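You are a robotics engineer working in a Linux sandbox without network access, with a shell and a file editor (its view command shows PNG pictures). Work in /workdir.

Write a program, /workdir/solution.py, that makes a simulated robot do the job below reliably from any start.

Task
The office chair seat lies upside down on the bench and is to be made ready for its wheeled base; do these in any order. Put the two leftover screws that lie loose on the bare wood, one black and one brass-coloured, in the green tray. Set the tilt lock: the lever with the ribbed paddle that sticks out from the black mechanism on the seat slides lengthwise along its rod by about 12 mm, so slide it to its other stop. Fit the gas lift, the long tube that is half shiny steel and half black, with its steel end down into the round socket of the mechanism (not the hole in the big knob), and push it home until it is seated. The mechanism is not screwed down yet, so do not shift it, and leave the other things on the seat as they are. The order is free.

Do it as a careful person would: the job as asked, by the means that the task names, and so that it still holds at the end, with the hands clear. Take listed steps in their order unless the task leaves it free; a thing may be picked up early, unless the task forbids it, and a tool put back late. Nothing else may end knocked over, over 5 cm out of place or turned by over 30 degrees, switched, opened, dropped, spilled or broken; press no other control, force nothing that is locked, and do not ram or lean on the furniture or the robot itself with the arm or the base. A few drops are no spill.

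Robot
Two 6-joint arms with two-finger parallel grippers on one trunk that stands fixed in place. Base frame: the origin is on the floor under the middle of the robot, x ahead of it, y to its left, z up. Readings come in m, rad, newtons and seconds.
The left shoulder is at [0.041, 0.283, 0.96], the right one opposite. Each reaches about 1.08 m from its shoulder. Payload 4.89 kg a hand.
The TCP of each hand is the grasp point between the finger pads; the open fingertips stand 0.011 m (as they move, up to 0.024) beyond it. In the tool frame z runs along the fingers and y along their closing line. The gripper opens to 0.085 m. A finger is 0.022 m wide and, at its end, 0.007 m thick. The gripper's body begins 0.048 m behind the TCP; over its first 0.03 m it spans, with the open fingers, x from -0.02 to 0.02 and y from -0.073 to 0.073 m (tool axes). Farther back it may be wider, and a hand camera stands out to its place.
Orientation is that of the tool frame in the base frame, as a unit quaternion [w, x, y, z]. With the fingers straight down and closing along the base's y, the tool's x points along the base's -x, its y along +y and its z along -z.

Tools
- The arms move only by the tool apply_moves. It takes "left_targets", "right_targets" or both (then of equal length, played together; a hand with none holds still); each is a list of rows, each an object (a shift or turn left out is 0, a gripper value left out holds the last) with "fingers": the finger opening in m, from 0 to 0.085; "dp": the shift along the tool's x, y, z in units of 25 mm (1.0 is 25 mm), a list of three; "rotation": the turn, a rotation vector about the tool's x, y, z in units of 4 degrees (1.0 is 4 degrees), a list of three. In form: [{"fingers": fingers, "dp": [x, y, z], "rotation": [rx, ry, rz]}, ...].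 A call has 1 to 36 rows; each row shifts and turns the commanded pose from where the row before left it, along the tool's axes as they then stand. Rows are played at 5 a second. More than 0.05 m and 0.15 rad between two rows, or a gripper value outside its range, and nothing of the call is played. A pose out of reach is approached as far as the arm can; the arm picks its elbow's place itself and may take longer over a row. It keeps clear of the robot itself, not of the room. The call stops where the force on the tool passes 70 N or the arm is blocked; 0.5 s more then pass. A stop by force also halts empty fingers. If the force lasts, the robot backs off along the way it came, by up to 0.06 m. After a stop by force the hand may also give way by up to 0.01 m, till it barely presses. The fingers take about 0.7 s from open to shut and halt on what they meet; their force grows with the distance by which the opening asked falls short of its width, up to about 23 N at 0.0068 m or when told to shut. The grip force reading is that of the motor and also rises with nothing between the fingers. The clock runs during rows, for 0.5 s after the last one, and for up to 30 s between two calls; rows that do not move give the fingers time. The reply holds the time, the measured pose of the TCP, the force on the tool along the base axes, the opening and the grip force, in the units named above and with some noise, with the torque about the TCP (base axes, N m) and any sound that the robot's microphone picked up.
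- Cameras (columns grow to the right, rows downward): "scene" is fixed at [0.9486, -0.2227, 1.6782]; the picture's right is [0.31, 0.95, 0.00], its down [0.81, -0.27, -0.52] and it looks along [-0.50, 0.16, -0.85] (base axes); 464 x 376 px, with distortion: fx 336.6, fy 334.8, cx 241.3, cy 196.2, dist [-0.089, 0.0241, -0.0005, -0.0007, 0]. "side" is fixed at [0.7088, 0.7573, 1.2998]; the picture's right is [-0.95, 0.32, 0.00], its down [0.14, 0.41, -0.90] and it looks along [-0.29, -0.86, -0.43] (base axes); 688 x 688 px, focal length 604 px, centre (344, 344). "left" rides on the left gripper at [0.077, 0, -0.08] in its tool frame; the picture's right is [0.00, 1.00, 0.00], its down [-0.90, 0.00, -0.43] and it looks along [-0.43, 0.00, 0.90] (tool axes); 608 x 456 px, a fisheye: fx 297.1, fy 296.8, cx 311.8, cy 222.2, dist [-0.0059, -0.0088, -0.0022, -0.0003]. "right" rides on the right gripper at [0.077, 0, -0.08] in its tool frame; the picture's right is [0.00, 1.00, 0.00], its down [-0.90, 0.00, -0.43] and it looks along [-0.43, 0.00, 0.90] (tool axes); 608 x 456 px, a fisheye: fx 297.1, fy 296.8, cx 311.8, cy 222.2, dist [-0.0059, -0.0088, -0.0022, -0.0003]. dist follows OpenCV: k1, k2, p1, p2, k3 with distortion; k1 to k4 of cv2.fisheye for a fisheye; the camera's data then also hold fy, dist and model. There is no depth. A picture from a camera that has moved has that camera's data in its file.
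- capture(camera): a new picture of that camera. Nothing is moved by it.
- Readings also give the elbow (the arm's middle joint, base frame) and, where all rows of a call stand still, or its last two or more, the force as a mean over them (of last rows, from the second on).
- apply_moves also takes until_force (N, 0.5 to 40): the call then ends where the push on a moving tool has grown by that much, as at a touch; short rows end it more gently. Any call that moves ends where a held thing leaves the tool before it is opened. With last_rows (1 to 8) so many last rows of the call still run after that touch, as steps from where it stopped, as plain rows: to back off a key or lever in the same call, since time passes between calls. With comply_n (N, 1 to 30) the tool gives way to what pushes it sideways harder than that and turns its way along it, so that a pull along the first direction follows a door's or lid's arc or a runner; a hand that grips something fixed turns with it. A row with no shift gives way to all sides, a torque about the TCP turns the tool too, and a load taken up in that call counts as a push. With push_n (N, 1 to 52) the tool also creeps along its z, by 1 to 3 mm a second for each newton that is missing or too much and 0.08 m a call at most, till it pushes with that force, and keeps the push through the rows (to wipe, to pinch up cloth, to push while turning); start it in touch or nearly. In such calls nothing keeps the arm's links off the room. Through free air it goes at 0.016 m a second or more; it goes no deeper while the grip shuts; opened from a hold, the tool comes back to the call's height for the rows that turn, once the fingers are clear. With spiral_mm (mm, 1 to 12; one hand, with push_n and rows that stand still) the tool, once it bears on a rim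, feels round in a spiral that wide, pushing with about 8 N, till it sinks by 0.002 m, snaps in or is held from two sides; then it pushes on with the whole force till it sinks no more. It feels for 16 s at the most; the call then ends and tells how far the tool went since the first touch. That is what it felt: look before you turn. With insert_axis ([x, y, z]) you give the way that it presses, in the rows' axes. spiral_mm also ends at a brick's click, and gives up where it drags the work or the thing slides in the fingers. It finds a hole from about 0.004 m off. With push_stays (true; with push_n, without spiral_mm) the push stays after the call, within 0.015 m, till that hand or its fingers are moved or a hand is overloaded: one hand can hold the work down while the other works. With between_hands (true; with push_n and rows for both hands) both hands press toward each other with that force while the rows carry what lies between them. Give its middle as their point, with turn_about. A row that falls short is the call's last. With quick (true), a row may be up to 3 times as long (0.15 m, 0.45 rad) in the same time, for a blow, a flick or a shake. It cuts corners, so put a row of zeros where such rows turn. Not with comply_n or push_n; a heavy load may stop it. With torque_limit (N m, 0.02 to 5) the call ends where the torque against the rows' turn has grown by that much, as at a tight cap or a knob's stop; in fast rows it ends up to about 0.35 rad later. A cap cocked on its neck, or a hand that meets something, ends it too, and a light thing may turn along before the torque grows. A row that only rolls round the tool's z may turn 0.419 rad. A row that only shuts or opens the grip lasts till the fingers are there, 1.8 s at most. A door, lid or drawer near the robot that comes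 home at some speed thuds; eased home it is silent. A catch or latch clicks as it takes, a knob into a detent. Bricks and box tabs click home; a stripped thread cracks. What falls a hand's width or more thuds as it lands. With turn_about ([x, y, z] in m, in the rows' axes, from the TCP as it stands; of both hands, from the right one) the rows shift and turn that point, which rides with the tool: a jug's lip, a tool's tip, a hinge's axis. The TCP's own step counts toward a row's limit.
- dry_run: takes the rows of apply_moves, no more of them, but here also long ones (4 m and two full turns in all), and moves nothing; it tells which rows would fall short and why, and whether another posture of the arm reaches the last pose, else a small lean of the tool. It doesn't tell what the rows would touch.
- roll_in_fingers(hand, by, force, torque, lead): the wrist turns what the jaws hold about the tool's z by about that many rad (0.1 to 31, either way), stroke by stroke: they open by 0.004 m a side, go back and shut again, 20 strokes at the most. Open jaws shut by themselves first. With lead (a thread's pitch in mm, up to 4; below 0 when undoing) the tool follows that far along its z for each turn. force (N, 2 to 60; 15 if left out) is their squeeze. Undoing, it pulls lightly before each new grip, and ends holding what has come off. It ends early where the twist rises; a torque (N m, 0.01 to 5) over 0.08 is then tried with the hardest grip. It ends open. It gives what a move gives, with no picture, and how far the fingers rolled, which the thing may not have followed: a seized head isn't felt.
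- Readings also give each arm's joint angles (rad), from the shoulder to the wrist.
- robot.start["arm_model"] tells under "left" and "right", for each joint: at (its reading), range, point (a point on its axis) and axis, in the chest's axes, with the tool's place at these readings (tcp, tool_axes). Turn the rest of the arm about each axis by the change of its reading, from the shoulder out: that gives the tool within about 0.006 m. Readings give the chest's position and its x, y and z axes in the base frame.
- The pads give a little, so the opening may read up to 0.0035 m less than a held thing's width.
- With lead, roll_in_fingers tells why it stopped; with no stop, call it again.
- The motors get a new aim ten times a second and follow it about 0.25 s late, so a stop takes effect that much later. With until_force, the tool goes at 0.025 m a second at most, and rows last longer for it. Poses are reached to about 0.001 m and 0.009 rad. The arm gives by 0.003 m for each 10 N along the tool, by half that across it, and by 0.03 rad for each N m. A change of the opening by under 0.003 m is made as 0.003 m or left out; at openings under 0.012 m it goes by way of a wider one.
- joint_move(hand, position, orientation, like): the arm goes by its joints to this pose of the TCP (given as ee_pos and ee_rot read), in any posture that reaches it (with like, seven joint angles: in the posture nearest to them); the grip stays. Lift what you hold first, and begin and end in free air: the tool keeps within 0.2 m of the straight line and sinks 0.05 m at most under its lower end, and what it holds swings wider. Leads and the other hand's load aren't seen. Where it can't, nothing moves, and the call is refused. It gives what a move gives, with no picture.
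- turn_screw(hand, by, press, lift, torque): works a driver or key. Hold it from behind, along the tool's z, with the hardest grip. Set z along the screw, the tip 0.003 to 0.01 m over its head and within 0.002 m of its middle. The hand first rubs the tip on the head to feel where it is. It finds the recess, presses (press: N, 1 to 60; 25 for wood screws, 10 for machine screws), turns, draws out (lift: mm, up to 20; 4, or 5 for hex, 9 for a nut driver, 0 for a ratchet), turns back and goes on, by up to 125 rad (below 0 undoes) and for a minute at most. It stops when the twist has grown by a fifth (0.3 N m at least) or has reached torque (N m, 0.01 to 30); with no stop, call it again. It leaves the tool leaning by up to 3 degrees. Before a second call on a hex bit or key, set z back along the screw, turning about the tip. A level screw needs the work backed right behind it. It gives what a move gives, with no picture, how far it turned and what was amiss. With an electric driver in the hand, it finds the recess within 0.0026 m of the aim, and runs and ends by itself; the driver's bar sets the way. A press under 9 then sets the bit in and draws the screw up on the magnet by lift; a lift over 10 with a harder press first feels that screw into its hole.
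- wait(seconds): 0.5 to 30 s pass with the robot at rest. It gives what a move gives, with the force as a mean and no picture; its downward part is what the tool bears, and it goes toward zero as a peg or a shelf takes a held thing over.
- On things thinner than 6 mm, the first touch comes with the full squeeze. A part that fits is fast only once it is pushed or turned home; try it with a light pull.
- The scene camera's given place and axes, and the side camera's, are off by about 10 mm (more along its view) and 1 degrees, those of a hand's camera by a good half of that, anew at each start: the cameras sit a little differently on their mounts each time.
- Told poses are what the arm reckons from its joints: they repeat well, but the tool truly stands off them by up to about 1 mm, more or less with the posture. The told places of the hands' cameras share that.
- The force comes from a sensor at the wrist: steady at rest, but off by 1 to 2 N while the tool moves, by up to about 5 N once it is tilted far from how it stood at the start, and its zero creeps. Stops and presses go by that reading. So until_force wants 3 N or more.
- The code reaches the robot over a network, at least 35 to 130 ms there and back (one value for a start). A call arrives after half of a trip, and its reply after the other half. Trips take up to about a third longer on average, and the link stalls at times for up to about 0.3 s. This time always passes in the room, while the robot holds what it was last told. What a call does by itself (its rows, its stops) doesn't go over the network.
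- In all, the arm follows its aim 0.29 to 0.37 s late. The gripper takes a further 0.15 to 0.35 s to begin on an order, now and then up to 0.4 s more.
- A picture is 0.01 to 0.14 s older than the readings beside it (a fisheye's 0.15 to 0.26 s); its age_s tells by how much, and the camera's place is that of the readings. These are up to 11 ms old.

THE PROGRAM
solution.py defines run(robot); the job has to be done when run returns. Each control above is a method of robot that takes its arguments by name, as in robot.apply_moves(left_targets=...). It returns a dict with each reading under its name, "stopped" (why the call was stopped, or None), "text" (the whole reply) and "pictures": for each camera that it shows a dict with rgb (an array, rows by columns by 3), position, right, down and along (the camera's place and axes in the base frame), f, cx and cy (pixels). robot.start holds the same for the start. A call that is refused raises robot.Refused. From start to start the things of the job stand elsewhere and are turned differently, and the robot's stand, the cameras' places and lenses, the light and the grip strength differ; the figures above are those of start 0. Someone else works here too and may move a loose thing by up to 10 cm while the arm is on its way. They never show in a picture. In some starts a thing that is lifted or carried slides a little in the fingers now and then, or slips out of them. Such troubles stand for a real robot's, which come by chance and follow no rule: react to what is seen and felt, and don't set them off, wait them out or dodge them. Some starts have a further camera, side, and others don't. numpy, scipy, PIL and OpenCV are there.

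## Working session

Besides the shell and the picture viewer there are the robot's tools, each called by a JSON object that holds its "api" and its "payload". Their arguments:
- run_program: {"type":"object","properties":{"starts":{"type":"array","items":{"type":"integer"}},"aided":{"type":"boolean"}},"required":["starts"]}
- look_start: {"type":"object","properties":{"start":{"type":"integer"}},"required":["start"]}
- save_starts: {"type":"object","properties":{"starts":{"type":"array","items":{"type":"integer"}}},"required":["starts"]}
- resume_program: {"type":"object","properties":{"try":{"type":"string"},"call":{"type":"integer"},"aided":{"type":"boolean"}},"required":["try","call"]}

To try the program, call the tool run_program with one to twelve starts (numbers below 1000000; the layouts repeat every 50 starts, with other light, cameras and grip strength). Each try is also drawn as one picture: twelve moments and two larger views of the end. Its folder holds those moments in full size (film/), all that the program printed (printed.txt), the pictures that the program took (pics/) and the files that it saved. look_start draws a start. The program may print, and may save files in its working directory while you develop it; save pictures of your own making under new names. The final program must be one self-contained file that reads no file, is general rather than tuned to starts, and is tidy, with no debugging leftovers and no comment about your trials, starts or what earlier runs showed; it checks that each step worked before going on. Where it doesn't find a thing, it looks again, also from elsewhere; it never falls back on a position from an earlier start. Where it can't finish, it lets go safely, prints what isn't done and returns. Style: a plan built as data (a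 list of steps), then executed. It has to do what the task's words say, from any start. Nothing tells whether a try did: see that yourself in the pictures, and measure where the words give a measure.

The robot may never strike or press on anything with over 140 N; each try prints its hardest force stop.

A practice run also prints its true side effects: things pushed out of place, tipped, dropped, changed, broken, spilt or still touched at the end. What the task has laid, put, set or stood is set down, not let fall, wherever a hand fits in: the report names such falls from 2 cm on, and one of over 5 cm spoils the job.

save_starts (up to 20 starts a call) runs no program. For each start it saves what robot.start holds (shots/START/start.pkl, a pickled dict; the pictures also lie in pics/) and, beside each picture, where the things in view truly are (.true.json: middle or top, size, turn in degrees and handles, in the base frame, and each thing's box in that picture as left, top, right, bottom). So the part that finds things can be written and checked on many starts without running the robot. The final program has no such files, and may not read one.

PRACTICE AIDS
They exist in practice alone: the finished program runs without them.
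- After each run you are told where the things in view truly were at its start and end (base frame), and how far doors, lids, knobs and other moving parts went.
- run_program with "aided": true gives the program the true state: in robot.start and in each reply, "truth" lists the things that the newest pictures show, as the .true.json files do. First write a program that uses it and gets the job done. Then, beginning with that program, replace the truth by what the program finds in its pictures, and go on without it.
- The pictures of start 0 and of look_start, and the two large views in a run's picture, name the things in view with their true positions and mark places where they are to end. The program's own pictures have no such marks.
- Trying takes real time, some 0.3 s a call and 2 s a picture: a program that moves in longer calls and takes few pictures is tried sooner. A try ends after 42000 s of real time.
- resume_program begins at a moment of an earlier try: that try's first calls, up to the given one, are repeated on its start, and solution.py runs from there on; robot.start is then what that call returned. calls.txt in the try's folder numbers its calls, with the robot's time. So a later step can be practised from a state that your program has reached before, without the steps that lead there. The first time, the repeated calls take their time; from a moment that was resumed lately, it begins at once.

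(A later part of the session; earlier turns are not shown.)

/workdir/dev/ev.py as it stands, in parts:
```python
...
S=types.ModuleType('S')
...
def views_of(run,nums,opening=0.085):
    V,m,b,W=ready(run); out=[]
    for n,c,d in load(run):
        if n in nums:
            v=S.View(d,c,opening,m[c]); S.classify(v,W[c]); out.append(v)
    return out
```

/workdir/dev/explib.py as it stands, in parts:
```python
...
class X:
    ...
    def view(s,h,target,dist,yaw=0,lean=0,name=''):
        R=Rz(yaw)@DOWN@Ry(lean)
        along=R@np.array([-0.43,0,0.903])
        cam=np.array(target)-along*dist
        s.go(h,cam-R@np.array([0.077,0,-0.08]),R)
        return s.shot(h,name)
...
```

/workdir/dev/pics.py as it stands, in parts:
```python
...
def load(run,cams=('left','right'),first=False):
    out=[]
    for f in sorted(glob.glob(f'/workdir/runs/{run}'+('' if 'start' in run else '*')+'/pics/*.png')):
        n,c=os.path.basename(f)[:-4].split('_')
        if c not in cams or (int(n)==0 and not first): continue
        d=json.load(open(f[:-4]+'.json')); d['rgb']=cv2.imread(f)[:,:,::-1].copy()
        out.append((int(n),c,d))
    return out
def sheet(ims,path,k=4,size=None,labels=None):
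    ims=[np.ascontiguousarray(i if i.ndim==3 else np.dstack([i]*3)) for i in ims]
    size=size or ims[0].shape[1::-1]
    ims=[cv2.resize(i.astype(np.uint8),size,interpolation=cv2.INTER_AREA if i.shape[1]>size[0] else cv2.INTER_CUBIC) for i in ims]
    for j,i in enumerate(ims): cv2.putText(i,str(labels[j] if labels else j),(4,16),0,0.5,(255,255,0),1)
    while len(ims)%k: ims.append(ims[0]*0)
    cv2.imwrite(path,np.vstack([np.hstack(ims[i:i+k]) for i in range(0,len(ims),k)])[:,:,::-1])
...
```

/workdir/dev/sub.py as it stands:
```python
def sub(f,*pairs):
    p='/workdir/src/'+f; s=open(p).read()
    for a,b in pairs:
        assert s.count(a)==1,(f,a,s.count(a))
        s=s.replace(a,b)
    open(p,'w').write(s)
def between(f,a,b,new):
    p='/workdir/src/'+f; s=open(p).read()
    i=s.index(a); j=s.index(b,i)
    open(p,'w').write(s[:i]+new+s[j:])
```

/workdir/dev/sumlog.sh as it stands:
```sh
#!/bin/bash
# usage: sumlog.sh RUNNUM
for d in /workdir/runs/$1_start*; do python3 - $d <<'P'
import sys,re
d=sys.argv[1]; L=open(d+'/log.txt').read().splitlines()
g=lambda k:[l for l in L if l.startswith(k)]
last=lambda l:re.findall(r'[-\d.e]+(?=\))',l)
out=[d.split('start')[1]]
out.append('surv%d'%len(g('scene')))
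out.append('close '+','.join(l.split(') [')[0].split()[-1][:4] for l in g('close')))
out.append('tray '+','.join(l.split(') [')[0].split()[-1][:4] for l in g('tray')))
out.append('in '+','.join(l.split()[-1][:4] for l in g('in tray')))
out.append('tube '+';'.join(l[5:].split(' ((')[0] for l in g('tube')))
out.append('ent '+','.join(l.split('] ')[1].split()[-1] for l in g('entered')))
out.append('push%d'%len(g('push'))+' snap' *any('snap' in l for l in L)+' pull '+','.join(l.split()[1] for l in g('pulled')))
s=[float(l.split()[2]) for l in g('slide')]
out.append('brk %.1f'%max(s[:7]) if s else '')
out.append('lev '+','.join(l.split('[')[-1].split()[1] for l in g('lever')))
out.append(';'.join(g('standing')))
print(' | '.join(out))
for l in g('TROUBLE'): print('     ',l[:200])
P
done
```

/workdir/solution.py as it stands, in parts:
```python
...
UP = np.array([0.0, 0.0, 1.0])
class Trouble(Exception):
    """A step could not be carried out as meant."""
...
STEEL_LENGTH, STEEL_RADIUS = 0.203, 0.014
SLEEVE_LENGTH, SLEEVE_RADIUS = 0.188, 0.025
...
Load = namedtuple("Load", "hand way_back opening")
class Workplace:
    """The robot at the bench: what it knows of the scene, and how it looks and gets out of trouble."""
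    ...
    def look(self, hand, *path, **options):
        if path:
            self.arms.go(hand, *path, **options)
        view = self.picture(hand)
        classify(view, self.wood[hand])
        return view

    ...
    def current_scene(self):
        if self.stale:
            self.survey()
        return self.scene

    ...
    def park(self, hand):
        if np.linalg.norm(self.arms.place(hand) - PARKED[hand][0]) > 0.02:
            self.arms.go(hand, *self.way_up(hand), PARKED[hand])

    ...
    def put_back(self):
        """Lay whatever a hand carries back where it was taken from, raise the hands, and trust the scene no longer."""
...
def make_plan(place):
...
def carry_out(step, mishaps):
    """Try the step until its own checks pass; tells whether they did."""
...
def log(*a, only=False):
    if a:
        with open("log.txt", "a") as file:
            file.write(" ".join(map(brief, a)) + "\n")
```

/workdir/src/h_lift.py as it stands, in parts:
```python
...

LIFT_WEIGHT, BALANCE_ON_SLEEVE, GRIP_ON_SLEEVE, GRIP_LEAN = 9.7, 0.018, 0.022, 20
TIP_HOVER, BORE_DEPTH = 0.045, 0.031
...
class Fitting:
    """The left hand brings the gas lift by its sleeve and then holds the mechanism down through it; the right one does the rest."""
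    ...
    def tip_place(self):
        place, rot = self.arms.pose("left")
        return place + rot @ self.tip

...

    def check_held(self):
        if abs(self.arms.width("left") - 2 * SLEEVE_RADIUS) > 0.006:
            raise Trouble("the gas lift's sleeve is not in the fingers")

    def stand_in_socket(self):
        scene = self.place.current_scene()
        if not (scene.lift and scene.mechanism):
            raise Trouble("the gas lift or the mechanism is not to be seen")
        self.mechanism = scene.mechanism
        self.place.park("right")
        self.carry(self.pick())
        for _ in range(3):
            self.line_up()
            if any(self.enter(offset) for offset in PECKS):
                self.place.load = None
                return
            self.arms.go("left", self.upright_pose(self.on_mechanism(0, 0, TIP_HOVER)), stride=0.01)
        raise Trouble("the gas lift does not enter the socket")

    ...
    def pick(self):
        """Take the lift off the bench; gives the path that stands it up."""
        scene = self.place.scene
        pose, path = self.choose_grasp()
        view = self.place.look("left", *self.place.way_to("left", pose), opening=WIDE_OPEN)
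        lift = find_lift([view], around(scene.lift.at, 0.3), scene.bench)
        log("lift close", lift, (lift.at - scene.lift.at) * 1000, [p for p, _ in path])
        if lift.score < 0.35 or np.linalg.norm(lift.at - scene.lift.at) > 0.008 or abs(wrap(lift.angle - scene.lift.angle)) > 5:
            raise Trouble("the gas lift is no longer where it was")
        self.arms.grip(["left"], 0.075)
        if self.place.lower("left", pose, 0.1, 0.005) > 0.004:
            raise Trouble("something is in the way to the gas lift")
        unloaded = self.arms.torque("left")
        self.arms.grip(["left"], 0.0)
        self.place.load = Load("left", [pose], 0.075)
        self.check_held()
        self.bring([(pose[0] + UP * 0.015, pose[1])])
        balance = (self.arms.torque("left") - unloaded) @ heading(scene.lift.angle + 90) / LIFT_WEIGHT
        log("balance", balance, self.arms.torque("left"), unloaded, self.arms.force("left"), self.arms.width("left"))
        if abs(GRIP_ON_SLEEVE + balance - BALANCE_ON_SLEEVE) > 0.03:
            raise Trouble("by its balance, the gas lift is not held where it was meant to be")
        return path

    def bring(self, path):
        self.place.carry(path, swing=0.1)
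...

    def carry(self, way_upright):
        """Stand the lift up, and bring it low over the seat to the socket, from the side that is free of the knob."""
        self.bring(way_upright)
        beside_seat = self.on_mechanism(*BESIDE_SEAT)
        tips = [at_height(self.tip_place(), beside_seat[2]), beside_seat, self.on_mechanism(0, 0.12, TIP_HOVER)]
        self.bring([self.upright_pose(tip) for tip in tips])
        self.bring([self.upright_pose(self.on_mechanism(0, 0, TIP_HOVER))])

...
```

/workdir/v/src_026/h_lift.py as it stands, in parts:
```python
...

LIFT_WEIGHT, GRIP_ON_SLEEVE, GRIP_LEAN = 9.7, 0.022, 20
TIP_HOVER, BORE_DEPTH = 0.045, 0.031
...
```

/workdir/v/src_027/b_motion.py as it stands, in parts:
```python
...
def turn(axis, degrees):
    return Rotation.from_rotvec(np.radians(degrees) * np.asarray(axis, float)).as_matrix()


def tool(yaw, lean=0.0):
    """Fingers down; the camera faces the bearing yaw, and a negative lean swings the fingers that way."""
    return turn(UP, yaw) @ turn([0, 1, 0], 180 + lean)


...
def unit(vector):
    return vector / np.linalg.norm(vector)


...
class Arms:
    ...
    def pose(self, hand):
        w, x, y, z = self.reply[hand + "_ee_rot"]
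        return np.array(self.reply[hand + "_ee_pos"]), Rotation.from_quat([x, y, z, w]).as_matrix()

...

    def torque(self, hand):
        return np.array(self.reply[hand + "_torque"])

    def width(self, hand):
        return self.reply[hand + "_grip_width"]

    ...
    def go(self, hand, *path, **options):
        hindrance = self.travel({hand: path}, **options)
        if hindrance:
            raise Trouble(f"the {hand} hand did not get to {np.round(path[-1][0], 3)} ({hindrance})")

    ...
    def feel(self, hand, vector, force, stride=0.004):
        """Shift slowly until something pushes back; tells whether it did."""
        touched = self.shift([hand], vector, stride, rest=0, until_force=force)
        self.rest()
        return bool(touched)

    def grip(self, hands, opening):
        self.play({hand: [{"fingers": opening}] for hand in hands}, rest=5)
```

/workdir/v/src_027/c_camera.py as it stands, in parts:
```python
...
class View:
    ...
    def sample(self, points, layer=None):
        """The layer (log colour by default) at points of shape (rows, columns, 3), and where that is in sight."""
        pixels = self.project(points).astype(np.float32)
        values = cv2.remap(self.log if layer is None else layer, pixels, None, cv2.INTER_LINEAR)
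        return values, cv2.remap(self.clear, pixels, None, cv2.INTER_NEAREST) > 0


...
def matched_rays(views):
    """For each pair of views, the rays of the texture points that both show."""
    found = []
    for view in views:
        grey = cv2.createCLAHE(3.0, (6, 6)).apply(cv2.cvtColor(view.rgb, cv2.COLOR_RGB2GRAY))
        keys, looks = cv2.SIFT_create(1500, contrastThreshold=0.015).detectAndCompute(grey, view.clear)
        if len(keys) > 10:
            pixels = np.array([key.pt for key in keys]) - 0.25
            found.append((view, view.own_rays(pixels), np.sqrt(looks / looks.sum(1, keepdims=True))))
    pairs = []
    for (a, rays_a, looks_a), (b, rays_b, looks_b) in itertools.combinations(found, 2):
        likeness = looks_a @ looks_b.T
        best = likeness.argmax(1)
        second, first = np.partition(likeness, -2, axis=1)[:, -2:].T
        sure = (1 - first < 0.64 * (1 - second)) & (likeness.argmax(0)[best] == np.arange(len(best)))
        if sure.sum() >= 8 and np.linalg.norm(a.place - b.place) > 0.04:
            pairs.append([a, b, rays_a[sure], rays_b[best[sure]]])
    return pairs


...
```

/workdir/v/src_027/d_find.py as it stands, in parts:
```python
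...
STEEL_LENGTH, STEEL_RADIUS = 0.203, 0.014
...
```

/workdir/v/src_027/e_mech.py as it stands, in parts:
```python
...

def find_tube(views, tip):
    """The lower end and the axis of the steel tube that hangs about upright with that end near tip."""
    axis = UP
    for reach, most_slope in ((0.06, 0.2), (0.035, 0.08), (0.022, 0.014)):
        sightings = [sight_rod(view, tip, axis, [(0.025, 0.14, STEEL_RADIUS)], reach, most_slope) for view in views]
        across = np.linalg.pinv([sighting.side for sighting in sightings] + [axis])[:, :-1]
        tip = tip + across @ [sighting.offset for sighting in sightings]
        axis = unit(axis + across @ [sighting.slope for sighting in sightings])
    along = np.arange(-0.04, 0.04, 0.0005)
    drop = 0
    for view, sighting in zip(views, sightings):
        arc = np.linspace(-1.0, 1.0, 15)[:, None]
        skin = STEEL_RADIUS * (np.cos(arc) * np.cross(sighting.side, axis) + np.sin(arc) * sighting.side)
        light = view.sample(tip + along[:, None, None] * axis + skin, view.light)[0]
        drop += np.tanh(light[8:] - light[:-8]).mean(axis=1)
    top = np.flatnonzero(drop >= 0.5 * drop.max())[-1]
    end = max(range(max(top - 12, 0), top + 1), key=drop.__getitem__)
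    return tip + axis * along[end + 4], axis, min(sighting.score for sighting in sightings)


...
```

{"api": "run_program", "payload": {"starts": [18,8]}}

```text
start 18: the program ran to its end; ended at 276 s after 140 calls; force stops 0; side effects: none; picture: runs/030_start18/film.png
truly, at the start (base frame, m): extra long blackened cross-head screw middle [0.465, -0.035, 0.754], turned -90.0 degrees; green parts tray middle [0.326, -0.022, 0.762], turned 141.0 degrees; brass-coloured cross-head screw middle [0.488, 0.135, 0.764], turned 29.0 degrees; tilt housing middle [0.832, -0.053, 0.856], turned to -0.0 degrees (shut 0.0, open 14.0); scrap of clear wrapping film middle [0.616, -0.225, 0.83], its own corners [[0.596, -0.188, 0.825], [0.586, -0.257, 0.825], [0.635, -0.259, 0.825], [0.644, -0.201, 0.825]], 87% lying open; gas lift middle [0.535, 0.266, 0.775], turned 90.0 degrees; cross-head screw middle [0.665, -0.265, 0.815], turned -90.0 degrees; cross-head screw middle [0.758, 0.14, 0.815], turned -90.0 degrees; gas lift sleeve middle [0.679, 0.266, 0.775], turned to 0.0 degrees (shut 0.0, open 360.0); gas lift release pin middle [0.386, 0.266, 0.775], slid to -0.0 (shut 0.0, open 0.007); black screwdriver middle [0.693, -0.17, 0.838], turned -147.0 degrees; long cross-head screw middle [0.706, -0.008, 0.829], turned -37.0 degrees; cross-head screw middle [0.704, -0.031, 0.829], turned -62.0 degrees; sliding end of the gas lift middle [0.73, 0.266, 0.775], slid to 0.0005 (shut 0.0, open 0.085); cross-head screw middle [0.715, -0.037, 0.829], turned -78.0 degrees; tilt tension knob middle [0.79, -0.047, 0.911], turned to 360.0 degrees (shut 0.0, open 1080.0)
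truly, at the end (base frame, m): extra long blackened cross-head screw middle [0.309, -0.011, 0.758], turned -92.0 degrees; green parts tray middle [0.326, -0.022, 0.762], turned 141.0 degrees; brass-coloured cross-head screw middle [0.346, -0.041, 0.759], turned 47.0 degrees; tilt housing middle [0.832, -0.053, 0.856], turned to -0.0 degrees (shut 0.0, open 14.0); cross-head screw middle [0.574, 0.574, 0.758], turned 174.0 degrees; cross-head screw middle [0.563, 0.6, 0.758], turned -82.0 degrees; red screw tray middle [0.58, 0.61, 0.762], turned -90.0 degrees; cross-head screw middle [0.601, 0.577, 0.758], turned -54.0 degrees; driver bit middle [0.69, 0.612, 0.77], turned to 0.0 degrees (shut 0.0, open 360.0); screw-in key middle [0.69, 0.682, 0.791], slid to -0.0 (shut 0.0, open 0.003); screw-out key middle [0.69, 0.708, 0.791], slid to -0.0 (shut 0.0, open 0.003); scrap of clear wrapping film middle [0.616, -0.225, 0.83], its own corners [[0.596, -0.188, 0.825], [0.586, -0.256, 0.825], [0.635, -0.259, 0.825], [0.644, -0.2, 0.825]], 87% lying open; cross-head screw middle [0.665, -0.265, 0.815], turned -90.0 degrees; blue washer tray middle [0.58, 0.77, 0.762], turned -90.0 degrees; cordless screwdriver middle [0.69, 0.725, 0.77], turned 180.0 degrees
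truly, parts that move: tilt housing turns from 0 (shut) to 14 (open) degrees: -0 at the start, -0 to -0 on the way, -0 at the end; gas lift sleeve turns from 0 (shut) to 360 (open) degrees: 0 at the start, -0.2 to 0 on the way, -0.1 at the end; gas lift release pin slides from 0 (shut) to 7 (open) mm: -0 at the start, -0 to -0 on the way, -0 at the end; sliding end of the gas lift slides from 0 (shut) to 85 (open) mm: 0.5 at the start, 0.4 to 1 on the way, 1 at the end; tilt tension knob turns from 0 (shut) to 1080 (open) degrees: 360 at the start, 360 to 360 on the way, 360 at the end; left front armrest thread slides from 0 (shut) to 0 (open) mm: -0 at the start, -0 to -0 on the way, -0 at the end; height lever turns from 0 (shut) to 25 (open) degrees: -0 at the start, -0 to -0 on the way, -0 at the end; tilt lock slide of the height lever slides from 0 (shut) to 12 (open) mm: 0 at the start, 0 to 0 on the way, 0 at the end
all done

start 8: the program ran to its end; ended at 281 s after 144 calls; force stops 0; side effects: none; picture: runs/030_start8/film.png
truly, at the start (base frame, m): extra long blackened cross-head screw middle [0.415, -0.085, 0.754], turned -90.0 degrees; green parts tray middle [0.301, -0.273, 0.762], turned -65.0 degrees; brass-coloured cross-head screw middle [0.339, 0.144, 0.764], turned 158.0 degrees; tilt housing middle [0.782, -0.103, 0.856], turned to -0.0 degrees (shut 0.0, open 14.0); scrap of clear wrapping film middle [0.566, -0.275, 0.83], its own corners [[0.546, -0.238, 0.825], [0.536, -0.307, 0.825], [0.585, -0.309, 0.825], [0.594, -0.251, 0.825]], 87% lying open; black screwdriver middle [0.643, -0.22, 0.838], turned -147.0 degrees; cross-head screw middle [0.615, -0.315, 0.815], turned -90.0 degrees; tilt tension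 knob middle [0.74, -0.097, 0.911], turned to 360.0 degrees (shut 0.0, open 1080.0); cross-head screw middle [0.708, 0.09, 0.815], turned -90.0 degrees; washer middle [0.669, -0.099, 0.826], turned -90.0 degrees; cross-head screw middle [0.654, -0.081, 0.829], turned -62.0 degrees; cross-head screw middle [0.665, -0.087, 0.829], turned -78.0 degrees; long cross-head screw middle [0.656, -0.058, 0.829], turned -37.0 degrees; gas lift middle [0.485, 0.216, 0.775], turned 90.0 degrees; gas lift sleeve middle [0.629, 0.216, 0.775], turned to 0.0 degrees (shut 0.0, open 360.0); cross-head screw middle [0.759, 0.013, 0.829], turned 62.0 degrees
truly, at the end (base frame, m): extra long blackened cross-head screw middle [0.291, -0.255, 0.758], turned -78.0 degrees; green parts tray middle [0.301, -0.273, 0.762], turned -65.0 degrees; brass-coloured cross-head screw middle [0.316, -0.288, 0.758], turned 142.0 degrees; tilt housing middle [0.782, -0.103, 0.856], turned to -0.0 degrees (shut 0.0, open 14.0); red screw tray middle [0.53, 0.56, 0.762], turned -90.0 degrees; screw-in key middle [0.64, 0.632, 0.791], slid to -0.0 (shut 0.0, open 0.003); driver bit middle [0.64, 0.562, 0.77], turned to 0.0 degrees (shut 0.0, open 360.0); scrap of clear wrapping film middle [0.566, -0.275, 0.83], its own corners [[0.546, -0.238, 0.825], [0.536, -0.306, 0.825], [0.585, -0.309, 0.825], [0.594, -0.251, 0.825]], 87% lying open; screw-out key middle [0.64, 0.658, 0.791], slid to -0.0 (shut 0.0, open 0.003); cross-head screw middle [0.615, -0.315, 0.815], turned -90.0 degrees; blue washer tray middle [0.53, 0.72, 0.762], turned -90.0 degrees; cordless screwdriver middle [0.64, 0.675, 0.77], turned 180.0 degrees; cross-head screw middle [0.749, -0.324, 0.815], turned -90.0 degrees
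truly, parts that move: tilt housing turns from 0 (shut) to 14 (open) degrees: -0 at the start, -0 to -0 on the way, -0 at the end; tilt tension knob turns from 0 (shut) to 1080 (open) degrees: 360 at the start, 360 to 360 on the way, 360 at the end; gas lift sleeve turns from 0 (shut) to 360 (open) degrees: 0 at the start, 0 to 0.2 on the way, 0.2 at the end; sliding end of the gas lift slides from 0 (shut) to 85 (open) mm: 0.5 at the start, 0.3 to 1.1 on the way, 1 at the end; height lever turns from 0 (shut) to 25 (open) degrees: -0 at the start, -0 to -0 on the way, -0 at the end; left front armrest thread slides from 0 (shut) to 0 (open) mm: -0 at the start, -0 to -0 on the way, -0 at the end; front right plate thread slides from 0 (shut) to 0 (open) mm: -0 at the start, -0 to -0 on the way, -0 at the end; gas lift release pin slides from 0 (shut) to 7 (open) mm: -0 at the start, -0 to -0 on the way, -0 at the end
all done
```

```bash
cd /workdir; cp solution.py v/sol_030.py; dev/sumlog.sh 030 | cut -c1-330; for s in 18 8; do sed -n '/== stand the gas/,/== push/p' runs/030_start$s/log.txt | cut -c1-260; done; cat > /tmp/a.py <<'E'
from ev import *
ims=[];lab=[]
for run in ('030_start18','030_start8'):
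    P=[p for p in load(run) if p[1]=='left'][-4:]
    ims+=[p[2]['rgb'] for p in P]; lab+=[f'{run} {p[0]}' for p in P]
sheet(ims,'/workdir/v/a.png',4,(456,342),lab)
E
dev/py /tmp/a.py
```

```text
18 | surv1 | close 0.84,0.79 | tray 0.51,0.55 | in 0.88,0.88 | tube [3.943 -0.7894 -2] [-0.009 -0.0058 0.9999] 0.4424 | ent -31.23 | push0 snap pull -14.15 | brk 6.3 | lev -6.134,6.493 | standing [0.0016 0.0105 0.9999] 0.4858
8 | surv1 | close 0.86,0.74 | tray 0.47,0.40 | in 0.88,0.89 | tube [1.468 1.637 3] [-0.0008 -0.0053 1] 0.4312 | ent -29.92 | push0 snap pull -15.59 | brk 6.6 | lev -7.015,5.616 | standing [0.0058 0.0106 0.9999] 0.469
== stand the gas lift in the socket
lift close ([0.5905 0.265 0.7759] 0.8 0.5923) [0.5 0.5 0] ([0.6831 0.2577 0.862] [0.721 0.2416 0.935] [0.733 0.2369 0.9838] [0.74 0.2666 1.001])
pic [0.5694 0.2593 0.8923] [0.1 0.75 -9.28]
balance -0.01122 [-0.13 -0.09 0.06] [-0.05 0.02 0.05] [0.1 0.75 -9.28] 0.0505
pic [0.6548 0.3214 0.9589] [0.73 0.37 -7.24]
pic [0.7916 0.1208 1.107] [1.62 1.17 -7.5]
pic [0.784 0.0014 1.107] [1.35 0.9 -7.4]
tube [3.943 -0.7894 -2] [-0.009 -0.0058 0.9999] 0.4424 (([0 -1.4 0] 0.7853) ([1.6 -2.4 0] 0.7632))
socket [0.8715 -0.0532 0.8789] tip [0.8735 -0.0522 0.9219]
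miss [0.6099 0.1485 -3.974]
miss [-0.2901 0.0485 -0.6743]
stopped: stopped in row 19 (left hand): the force on the tool changed by as much as was asked; the commanded pose now lies on the row's line, as far along as the tool got 172 [0.8701 -0.0525 1.075] [0.8559 -0.1538 1.029] 0.0505 0.0851
entered [0 0 0] [0.0901 0.1515 -31.23] -8.2
== push the gas lift home
== stand the gas lift in the socket
lift close ([0.5405 0.2155 0.7748] 0.8 0.6132) [0 0.493 0] ([0.6336 0.208 0.8609] [0.6714 0.1914 0.9339] [0.6832 0.1866 0.9827] [0.6905 0.2171 0.9998])
pic [0.5149 0.216 0.8961] [0.27 0.22 -9.01]
balance -0.009292 [0 -0.05 0] [-0.01 0.04 0.01] [0.27 0.22 -9.01] 0.0504
pic [0.606 0.2812 0.9512] [-0.64 0.06 -10.12]
pic [0.7444 0.0781 1.099] [0.28 0.36 -10.28]
pic [0.7344 -0.0397 1.1] [-0.04 0.62 -10.35]
tube [1.468 1.637 3] [-0.0008 -0.0053 1] 0.4312 (([-1.2 0.4 0] 0.8004) ([-0.2 -0.2 0] 0.7629))
socket [0.82 -0.1028 0.8778] tip [0.8202 -0.1014 0.9253]
miss [-0.4021 -1.516 -4.375]
miss [0.2979 0.1841 0.3245]
miss [0.2979 0.1841 0.3245]
miss [-0.2021 0.5841 -0.4755]
stopped: stopped in row 18 (left hand): the force on the tool changed by as much as was asked; the commanded pose now lies on the row's line, as far along as the tool got 176 [0.8198 -0.1046 1.07] [0.8033 -0.2048 1.028] 0.0504 0.0848
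entered [0 0 0] [0.1021 0.4159 -29.92] -8.85
== push the gas lift home
```

View /workdir/v/a.png

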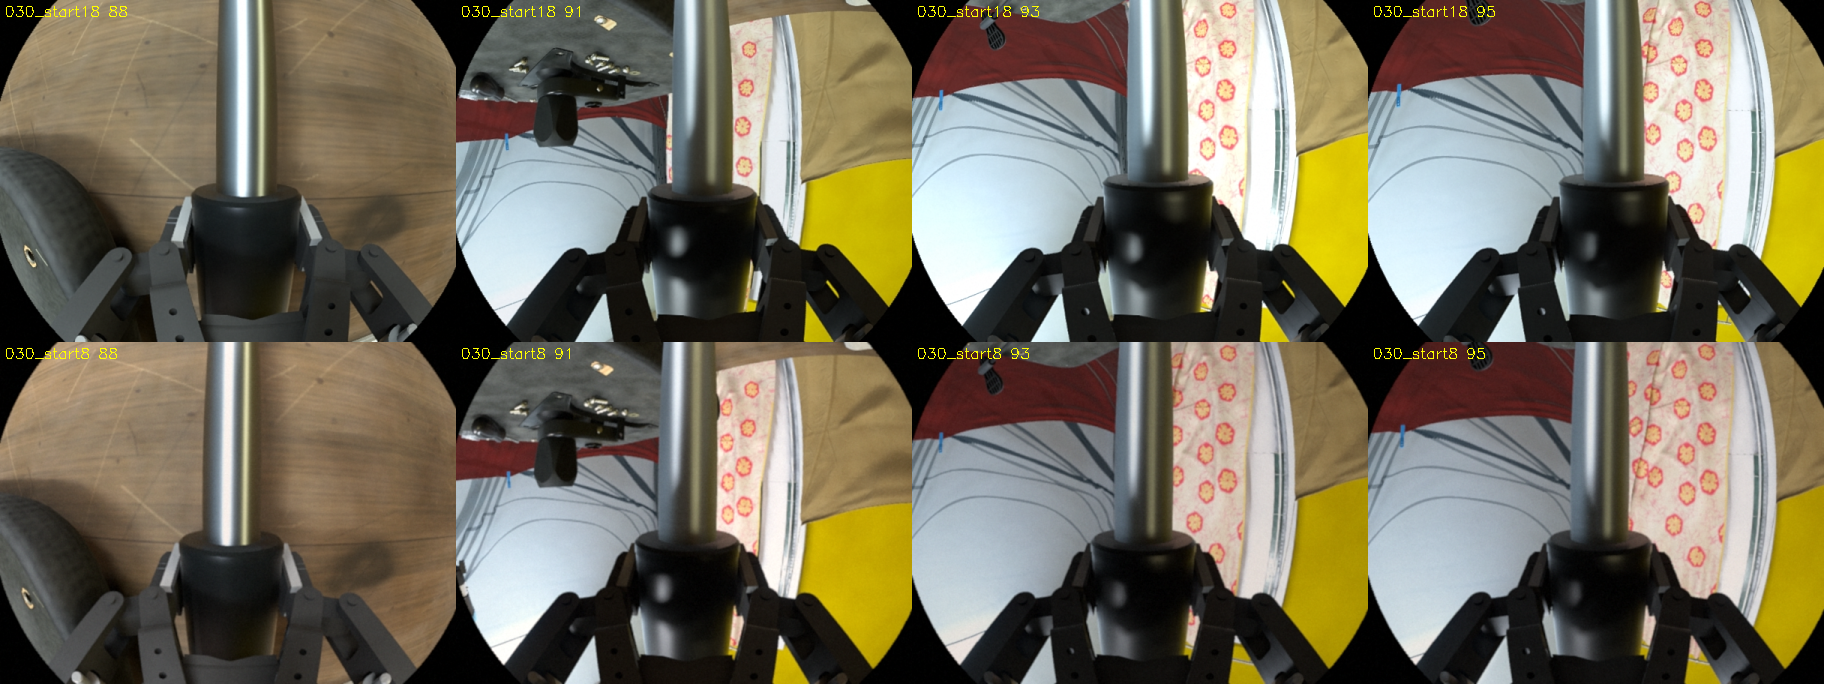

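```bash
cd /workdir && dev/py - <<'E'
from sub import *
sub('e_mech.py',
('''def find_tube(views, tip):''','''def steel_light(view, origin, axis, along):
    """How light the side of the steel tube that faces the camera looks, at each station along it and across it."""
    side, arc = unit(np.cross(axis, view.place - origin)), np.linspace(-1.0, 1.0, 15)[:, None]
    skin = STEEL_RADIUS * (np.cos(arc) * np.cross(side, axis) + np.sin(arc) * side)
    return view.sample(origin + along[:, None, None] * axis + skin, view.light)[0]


def find_shoulder(view, near, axis):
    """How far along the axis from near the steel of the held lift meets the sleeve, and how plain that is to see."""
    along = np.arange(-0.08, 0.02, 0.0005)
    light = steel_light(view, near, axis, along)
    drop = np.tanh(light[:-8] - light[8:]).mean(axis=1)
    return along[drop.argmax() + 4], drop.max()


def find_tube(views, tip):'''),
('''    for view, sighting in zip(views, sightings):
        arc = np.linspace(-1.0, 1.0, 15)[:, None]
        skin = STEEL_RADIUS * (np.cos(arc) * np.cross(sighting.side, axis) + np.sin(arc) * sighting.side)
        light = view.sample(tip + along[:, None, None] * axis + skin, view.light)[0]
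''','''    for view in views:
        light = steel_light(view, tip, axis, along)
'''))
E
cat > /tmp/a.py <<'E'
from ev import *
import matplotlib; matplotlib.use('Agg')
E
cat > /tmp/a.py <<'E'
from ev import *
inc=np.array([[0,1,0],np.cross(S.CAMERA_LOOKS,[0,1,0]),S.CAMERA_LOOKS])
for run in ('030_start18','030_start8'):
    nums=[p[0] for p in load(run) if p[1]=='left'][-4:]
    for v in views_of(run,nums,0.05):
        rot=v.told_axes@inc; place=v.told_place-rot@S.CAMERA_IN_TOOL
        axis=rot@(S.tool(0,20).T@[1,0,0]); near=place-axis*0.022
        along=np.arange(-0.08,0.02,0.0005); light=S.steel_light(v,near,axis,along)
        drop=np.tanh(light[:-8]-light[8:]).mean(1)
        print(run,np.round(S.find_shoulder(v,near,axis),4),' '.join('%.0f'%(100*x) for x in drop[::6]))
E
dev/py /tmp/a.py
```

```text
030_start18 [0.0015 0.4938] 1 1 1 1 1 1 2 1 1 1 1 1 1 0 1 1 0 1 1 1 1 2 0 1 5 13 36 19 4 22 6 6
030_start18 [0.0025 0.8156] 1 1 1 1 1 1 1 1 2 1 2 1 2 1 2 2 4 6 7 4 4 5 3 7 24 33 41 80 24 15 -15 -25
030_start18 [-0.0045  0.8002] 1 1 1 1 0 1 -0 0 -0 0 1 1 1 2 1 2 3 5 7 11 8 4 15 36 33 69 -39 17 23 32 31 -2
030_start18 [-0.0045  0.8067] 1 1 1 0 2 2 -3 -1 0 1 3 1 2 -1 1 4 6 6 8 9 6 4 15 37 36 67 -38 16 19 24 37 2
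030_start8 [-0.002   0.4913] 2 1 1 1 1 1 1 0 0 1 1 1 1 1 1 1 0 1 0 1 1 1 1 2 8 25 39 12 3 20 5 4
030_start8 [0.002  0.7699] 0 1 1 2 1 1 1 0 0 1 1 1 1 1 1 3 5 8 7 5 5 3 4 13 30 30 54 75 29 7 -8 -26
030_start8 [0.001  0.7738] 0 0 1 0 -0 -0 0 0 0 0 1 1 0 1 2 2 4 5 6 9 7 4 2 9 32 37 58 34 -10 43 30 -1
030_start8 [0.001  0.7746] 0 0 0 1 0 0 1 0 1 0 -0 0 1 1 2 3 5 5 7 8 8 5 2 7 30 38 64 28 -7 36 29 4
```

```bash
cd /workdir && dev/py - <<'E'
from sub import *
between('b_motion.py','    def torque(self','    def width(self','')
sub('h_lift.py',("LIFT_WEIGHT, BALANCE_ON_SLEEVE, GRIP_ON_SLEEVE, GRIP_LEAN = 9.7, 0.018, 0.022, 20","LIFT_WEIGHT, GRIP_ON_SLEEVE, GRIP_LEAN = 9.7, 0.022, 20"))
between('h_lift.py','    def check_held(self):','    def stand_in_socket','''    def check_held(self):
        """See that the sleeve is in the fingers, and follow the lift if it has slid along in them; tells by how much."""
        if abs(self.arms.width("left") - 2 * SLEEVE_RADIUS) > 0.006:
            raise Trouble("the gas lift's sleeve is not in the fingers")
        axis = self.arms.pose("left")[1] @ self.axis
        slid, score = find_shoulder(self.place.look("left"), self.tip_place() + axis * STEEL_LENGTH, axis)
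        log("held", slid, score)
        if score < 0.25:
            raise Trouble("the gas lift is not seen to be held near its middle")
        if abs(slid) > 0.005:
            self.tip = self.tip + self.axis * slid
            self.place.load.way_back[:] = [(place - rot @ self.axis * slid, rot) for place, rot in self.place.load.way_back]
        return slid

''')
between('h_lift.py','        unloaded = self.arms.torque("left")','    def carry(self, way_upright)','''        self.arms.grip(["left"], 0.0)
        self.place.load = Load("left", [pose], 0.075)
        if abs(self.check_held()) > 0.012:
            raise Trouble("the gas lift is not held where it was meant to be")
        return [(pose[0] + UP * 0.01, pose[1])] + path

    def bring(self, path):
        self.place.carry(path, swing=0.1)
        self.check_held()

''')
E
python3 dev/build.py; sed -n '/    def stand_in_socket/,/    def socket_views/p' src/h_lift.py
# throwaway test copy: stage mishaps with the robot's own means
cat > dev/stage.py <<'E'
"""dev/stage.py: solution.py = dev build + staged mishaps (throwaway), chosen by the tray-independent start pose"""
import subprocess,sys
subprocess.run(['python3','/workdir/dev/build.py'])
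s=open('/workdir/solution.py').read()
s+=open(sys.argv[1]).read()
open('/workdir/solution.py','w').write(s)
E
cat > dev/st1.py <<'E'


def run(robot):
    """Test only: leave the lift turned on the bench, then let it slide in the fingers while upright."""
    place = Workplace(robot)
    fit = Fitting(place)
    scene = place.current_scene()
    fit.mechanism = scene.mechanism
    place.park("right")
    path = fit.pick()
    p, r = place.arms.pose("left")
    angle = 170 if scene.mechanism.at[0] > 0.85 else -25
    q = p + np.array([-0.09, 0.06, 0]) if angle > 90 else p + np.array([-0.08, 0.05, 0])
    place.arms.go("left", (p + UP * 0.13, r), (q + UP * 0.13, turn(UP, angle) @ r), (q + UP * 0.01, turn(UP, angle) @ r), stride=0.025, swing=0.1)
    place.arms.feel("left", UP * -0.015, 4)
    place.load = Load("left", [place.arms.pose("left")], 0.075)
    place.put_back()
    mishaps = (Trouble, robot.Refused, ValueError, IndexError, cv2.error)
    for step in make_plan(place)[2:]:
        print(step.what, carry_out(step, mishaps))
E
python3 dev/stage.py dev/st1.py
```

```text
1300 lines
    def stand_in_socket(self):
        scene = self.place.current_scene()
        if not (scene.lift and scene.mechanism):
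            raise Trouble("the gas lift or the mechanism is not to be seen")
        self.mechanism = scene.mechanism
        self.place.park("right")
        self.carry(self.pick())
        for _ in range(3):
            self.line_up()
            if any(self.enter(offset) for offset in PECKS):
                self.place.load = None
                return
            self.arms.go("left", self.upright_pose(self.on_mechanism(0, 0, TIP_HOVER)), stride=0.01)
        raise Trouble("the gas lift does not enter the socket")

    def grasp_pose(self, lift, roll):
        axis = heading(lift.angle)
        return lift.at + axis * GRIP_ON_SLEEVE, turn(axis, roll) @ tool(wrap(lift.angle), GRIP_LEAN)

    def ways_upright(self, lift, grasp):
        """Paths that stand the lift up with its lower end just over the strip of bench that it lay on, the best first."""
        axis = heading(lift.angle)
        start = lift.at - axis * STEEL_LENGTH
        nearest = np.clip((self.on_mechanism(*BESIDE_SEAT) - start) @ axis, 0, STEEL_LENGTH + 0.15)
        swing = yaw_of(self.upright_pose(start)[1]) - wrap(lift.angle)
        for slide, lateness in itertools.product((nearest, STEEL_LENGTH), (2, 1, 4)):
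            shares = np.linspace(0.25, 1, 4)
            rots = [turn(UP, swing * share ** lateness) @ turn(heading(lift.angle - 90), 90 * share) @ grasp[1] for share in shares]
            yield [(start + axis * slide * share - rot @ self.tip, rot) for share, rot in zip(shares, rots)]

    def choose_grasp(self):
        """A grasp that the hand has room for, and a way to stand the lift up from it."""
        scene = self.place.scene
        room, hand = scene.room("lift"), hand_points(0.075)
        grasps = [self.grasp_pose(scene.lift, roll) for roll in (0, 15, -15, 30, -30)]
        for grasp in sorted(grasps, key=lambda grasp: -min(clearance(room, hand, [grasp]), 0.006)):
            self.axis = grasp[1].T @ heading(scene.lift.angle)
            self.tip = -self.axis * (STEEL_LENGTH + GRIP_ON_SLEEVE)
            core = self.tip + np.linspace(0, STEEL_LENGTH + SLEEVE_LENGTH, 30)[:, None] * self.axis
            for path in self.ways_upright(scene.lift, grasp):
                poses = poses_along(path, 0.015, 0.1)
                if (clearance(room, core, poses) > STEEL_RADIUS and clearance(room, hand, poses) > 0.005
                        and self.arms.can_follow("left", self.place.way_to("left", grasp) + [grasp] + path)):
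                    return grasp, path
        raise Trouble("there is no room to take the gas lift and stand it up")

    def pick(self):
        """Take the lift off the bench; gives the path that stands it up."""
        scene = self.place.scene
        pose, path = self.choose_grasp()
        view = self.place.look("left", *self.place.way_to("left", pose), opening=WIDE_OPEN)
        lift = find_lift([view], around(scene.lift.at, 0.3), scene.bench)
        log("lift close", lift, (lift.at - scene.lift.at) * 1000, [p for p, _ in path])
        if lift.score < 0.35 or np.linalg.norm(lift.at - scene.lift.at) > 0.008 or abs(wrap(lift.angle - scene.lift.angle)) > 5:
            raise Trouble("the gas lift is no longer where it was")
        self.arms.grip(["left"], 0.075)
        if self.place.lower("left", pose, 0.1, 0.005) > 0.004:
            raise Trouble("something is in the way to the gas lift")
        self.arms.grip(["left"], 0.0)
        self.place.load = Load("left", [pose], 0.075)
        if abs(self.check_held()) > 0.012:
            raise Trouble("the gas lift is not held where it was meant to be")
        return [(pose[0] + UP * 0.01, pose[1])] + path

    def bring(self, path):
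        self.place.carry(path, swing=0.1)
        self.check_held()

    def carry(self, way_upright):
        """Stand the lift up, and bring it low over the seat to the socket, from the side that is free of the knob."""
        self.bring(way_upright)
        beside_seat = self.on_mechanism(*BESIDE_SEAT)
        tips = [at_height(self.tip_place(), beside_seat[2]), beside_seat, self.on_mechanism(0, 0.12, TIP_HOVER)]
        self.bring([self.upright_pose(tip) for tip in tips])
        self.bring([self.upright_pose(self.on_mechanism(0, 0, TIP_HOVER))])

    def socket_views(self):
1300 lines
```

{"api": "run_program", "payload": {"starts": [4,9]}}

```text
start 4: the program ran to its end; ended at 415 s after 207 calls; force stops 0; side effects: none; picture: runs/031_start4/film.png
truly, at the start (base frame, m): extra long blackened cross-head screw middle [0.465, -0.035, 0.754], turned -90.0 degrees; green parts tray middle [0.355, -0.235, 0.762], turned -107.0 degrees; brass-coloured cross-head screw middle [0.486, 0.034, 0.764], turned -101.0 degrees; tilt housing middle [0.832, -0.053, 0.856], turned to -0.0 degrees (shut 0.0, open 14.0); scrap of clear wrapping film middle [0.616, -0.225, 0.83], its own corners [[0.596, -0.188, 0.825], [0.586, -0.257, 0.825], [0.635, -0.259, 0.825], [0.644, -0.201, 0.825]], 87% lying open; cross-head screw middle [0.665, -0.265, 0.815], turned -90.0 degrees; gas lift middle [0.535, 0.266, 0.775], turned 90.0 degrees; gas lift release pin middle [0.386, 0.266, 0.775], slid to -0.0 (shut 0.0, open 0.007); gas lift sleeve middle [0.679, 0.266, 0.775], turned to 0.0 degrees (shut 0.0, open 360.0); cross-head screw middle [0.758, 0.14, 0.815], turned -90.0 degrees; black screwdriver middle [0.693, -0.17, 0.838], turned -147.0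 degrees; long cross-head screw middle [0.706, -0.008, 0.829], turned -37.0 degrees; cross-head screw middle [0.704, -0.031, 0.829], turned -62.0 degrees; tilt tension knob middle [0.79, -0.047, 0.911], turned to 360.0 degrees (shut 0.0, open 1080.0); cross-head screw middle [0.715, -0.037, 0.829], turned -78.0 degrees; height lever middle [0.874, -0.265, 0.87], turned to -0.0 degrees (shut 0.0, open 25.0)
truly, at the end (base frame, m): extra long blackened cross-head screw middle [0.465, -0.035, 0.754], turned -90.0 degrees; green parts tray middle [0.355, -0.235, 0.762], turned -107.0 degrees; brass-coloured cross-head screw middle [0.486, 0.034, 0.764], turned -101.0 degrees; tilt lock slide of the height lever middle [0.892, 0.003, 0.861], slid to 0.012 (shut 0.0, open 0.012); tilt housing middle [0.831, -0.052, 0.856], turned to -0.0 degrees (shut 0.0, open 14.0); cross-head screw middle [0.574, 0.574, 0.758], turned 174.0 degrees; red screw tray middle [0.58, 0.61, 0.762], turned -90.0 degrees; scrap of clear wrapping film middle [0.616, -0.225, 0.83], its own corners [[0.596, -0.188, 0.825], [0.586, -0.256, 0.825], [0.635, -0.259, 0.825], [0.644, -0.2, 0.825]], 87% lying open
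truly, parts that move: tilt housing turns from 0 (shut) to 14 (open) degrees: -0 at the start, -0 to -0 on the way, -0 at the end; gas lift release pin slides from 0 (shut) to 7 (open) mm: -0 at the start, -0 to 1 on the way, -0 at the end; gas lift sleeve turns from 0 (shut) to 360 (open) degrees: 0 at the start, 0 to 0.1 on the way, 0.1 at the end; tilt tension knob turns from 0 (shut) to 1080 (open) degrees: 360 at the start, 360 to 360 on the way, 360 at the end; height lever turns from 0 (shut) to 25 (open) degrees: -0 at the start, -0 to -0 on the way, -0 at the end; tilt lock slide of the height lever slides from 0 (shut) to 12 (open) mm: 0 at the start, 0 to 12 on the way, 12 at the end; left front armrest thread slides from 0 (shut) to 0 (open) mm: -0 at the start, -0 to -0 on the way, -0 at the end; right bench drawer slides from 0 (shut) to 330 (open) mm: 0 at the start, 0 to 0 on the way, 0 at the end
stand the gas lift in the socket: the left hand did not get to [0.746 0.287 1.   ] (stopped in row 6 (left hand): the held thing left the tool; the commanded pose is now the measured one)
stand the gas lift in the socket: the gas lift is not held where it was meant to be
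stand the gas lift in the socket True
push the gas lift home True
slide the tilt lock True
let go of the gas lift True
take the right hand away True
take the left hand away True

start 9: the program ran to its end; ended at 255 s after 131 calls; force stops 0; side effects: none; picture: runs/031_start9/film.png
truly, at the start (base frame, m): extra long blackened cross-head screw middle [0.415, -0.035, 0.754], turned -90.0 degrees; green parts tray middle [0.273, -0.045, 0.762], turned 139.0 degrees; brass-coloured cross-head screw middle [0.48, -0.015, 0.764], turned -105.0 degrees; tilt housing middle [0.782, -0.053, 0.856], turned to -0.0 degrees (shut 0.0, open 14.0); scrap of clear wrapping film middle [0.566, -0.225, 0.83], its own corners [[0.546, -0.188, 0.825], [0.536, -0.257, 0.825], [0.585, -0.259, 0.825], [0.594, -0.201, 0.825]], 87% lying open; cross-head screw middle [0.615, -0.265, 0.815], turned -90.0 degrees; cross-head screw middle [0.708, 0.14, 0.815], turned -90.0 degrees; long cross-head screw middle [0.656, -0.008, 0.829], turned -37.0 degrees; gas lift middle [0.485, 0.266, 0.775], turned 90.0 degrees; tilt tension knob middle [0.74, -0.047, 0.911], turned to 360.0 degrees (shut 0.0, open 1080.0); gas lift sleeve middle [0.629, 0.266, 0.775], turned to 0.0 degrees (shut 0.0, open 360.0); cross-head screw middle [0.654, -0.031, 0.829], turned -62.0 degrees; cross-head screw middle [0.665, -0.037, 0.829], turned -78.0 degrees; cross-head screw middle [0.759, 0.063, 0.829], turned 62.0 degrees; black screwdriver middle [0.643, -0.17, 0.838], turned -147.0 degrees; cross-head screw middle [0.754, 0.042, 0.829], turned 18.0 degrees
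truly, at the end (base frame, m): extra long blackened cross-head screw middle [0.415, -0.035, 0.754], turned -90.0 degrees; green parts tray middle [0.273, -0.045, 0.762], turned 139.0 degrees; brass-coloured cross-head screw middle [0.48, -0.015, 0.764], turned -105.0 degrees; tilt housing middle [0.781, -0.053, 0.856], turned to -0.0 degrees (shut 0.0, open 14.0); cross-head screw middle [0.615, -0.265, 0.815], turned -90.0 degrees; scrap of clear wrapping film middle [0.566, -0.225, 0.83], its own corners [[0.546, -0.188, 0.825], [0.536, -0.257, 0.825], [0.585, -0.26, 0.825], [0.594, -0.201, 0.825]], 86% lying open
truly, parts that move: tilt housing turns from 0 (shut) to 14 (open) degrees: -0 at the start, -0 to -0 on the way, -0 at the end; tilt tension knob turns from 0 (shut) to 1080 (open) degrees: 360 at the start, 360 to 360 on the way, 360 at the end; gas lift sleeve turns from 0 (shut) to 360 (open) degrees: 0 at the start, 0 to 0 on the way, -0 at the end; sliding end of the gas lift slides from 0 (shut) to 85 (open) mm: 0.5 at the start, 0.4 to 1 on the way, 1 at the end; height lever turns from 0 (shut) to 25 (open) degrees: -0 at the start, -0 to -0 on the way, -0 at the end; left front armrest thread slides from 0 (shut) to 0 (open) mm: -0 at the start, -0 to -0 on the way, -0 at the end; tilt lock slide of the height lever slides from 0 (shut) to 12 (open) mm: 0 at the start, 0 to 0 on the way, 0 at the end; right rear armrest thread slides from 0 (shut) to 0 (open) mm: -0 at the start, -0 to -0 on the way, -0 at the end
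stand the gas lift in the socket True
push the gas lift home True
slide the tilt lock True
let go of the gas lift True
take the right hand away True
take the left hand away True
```

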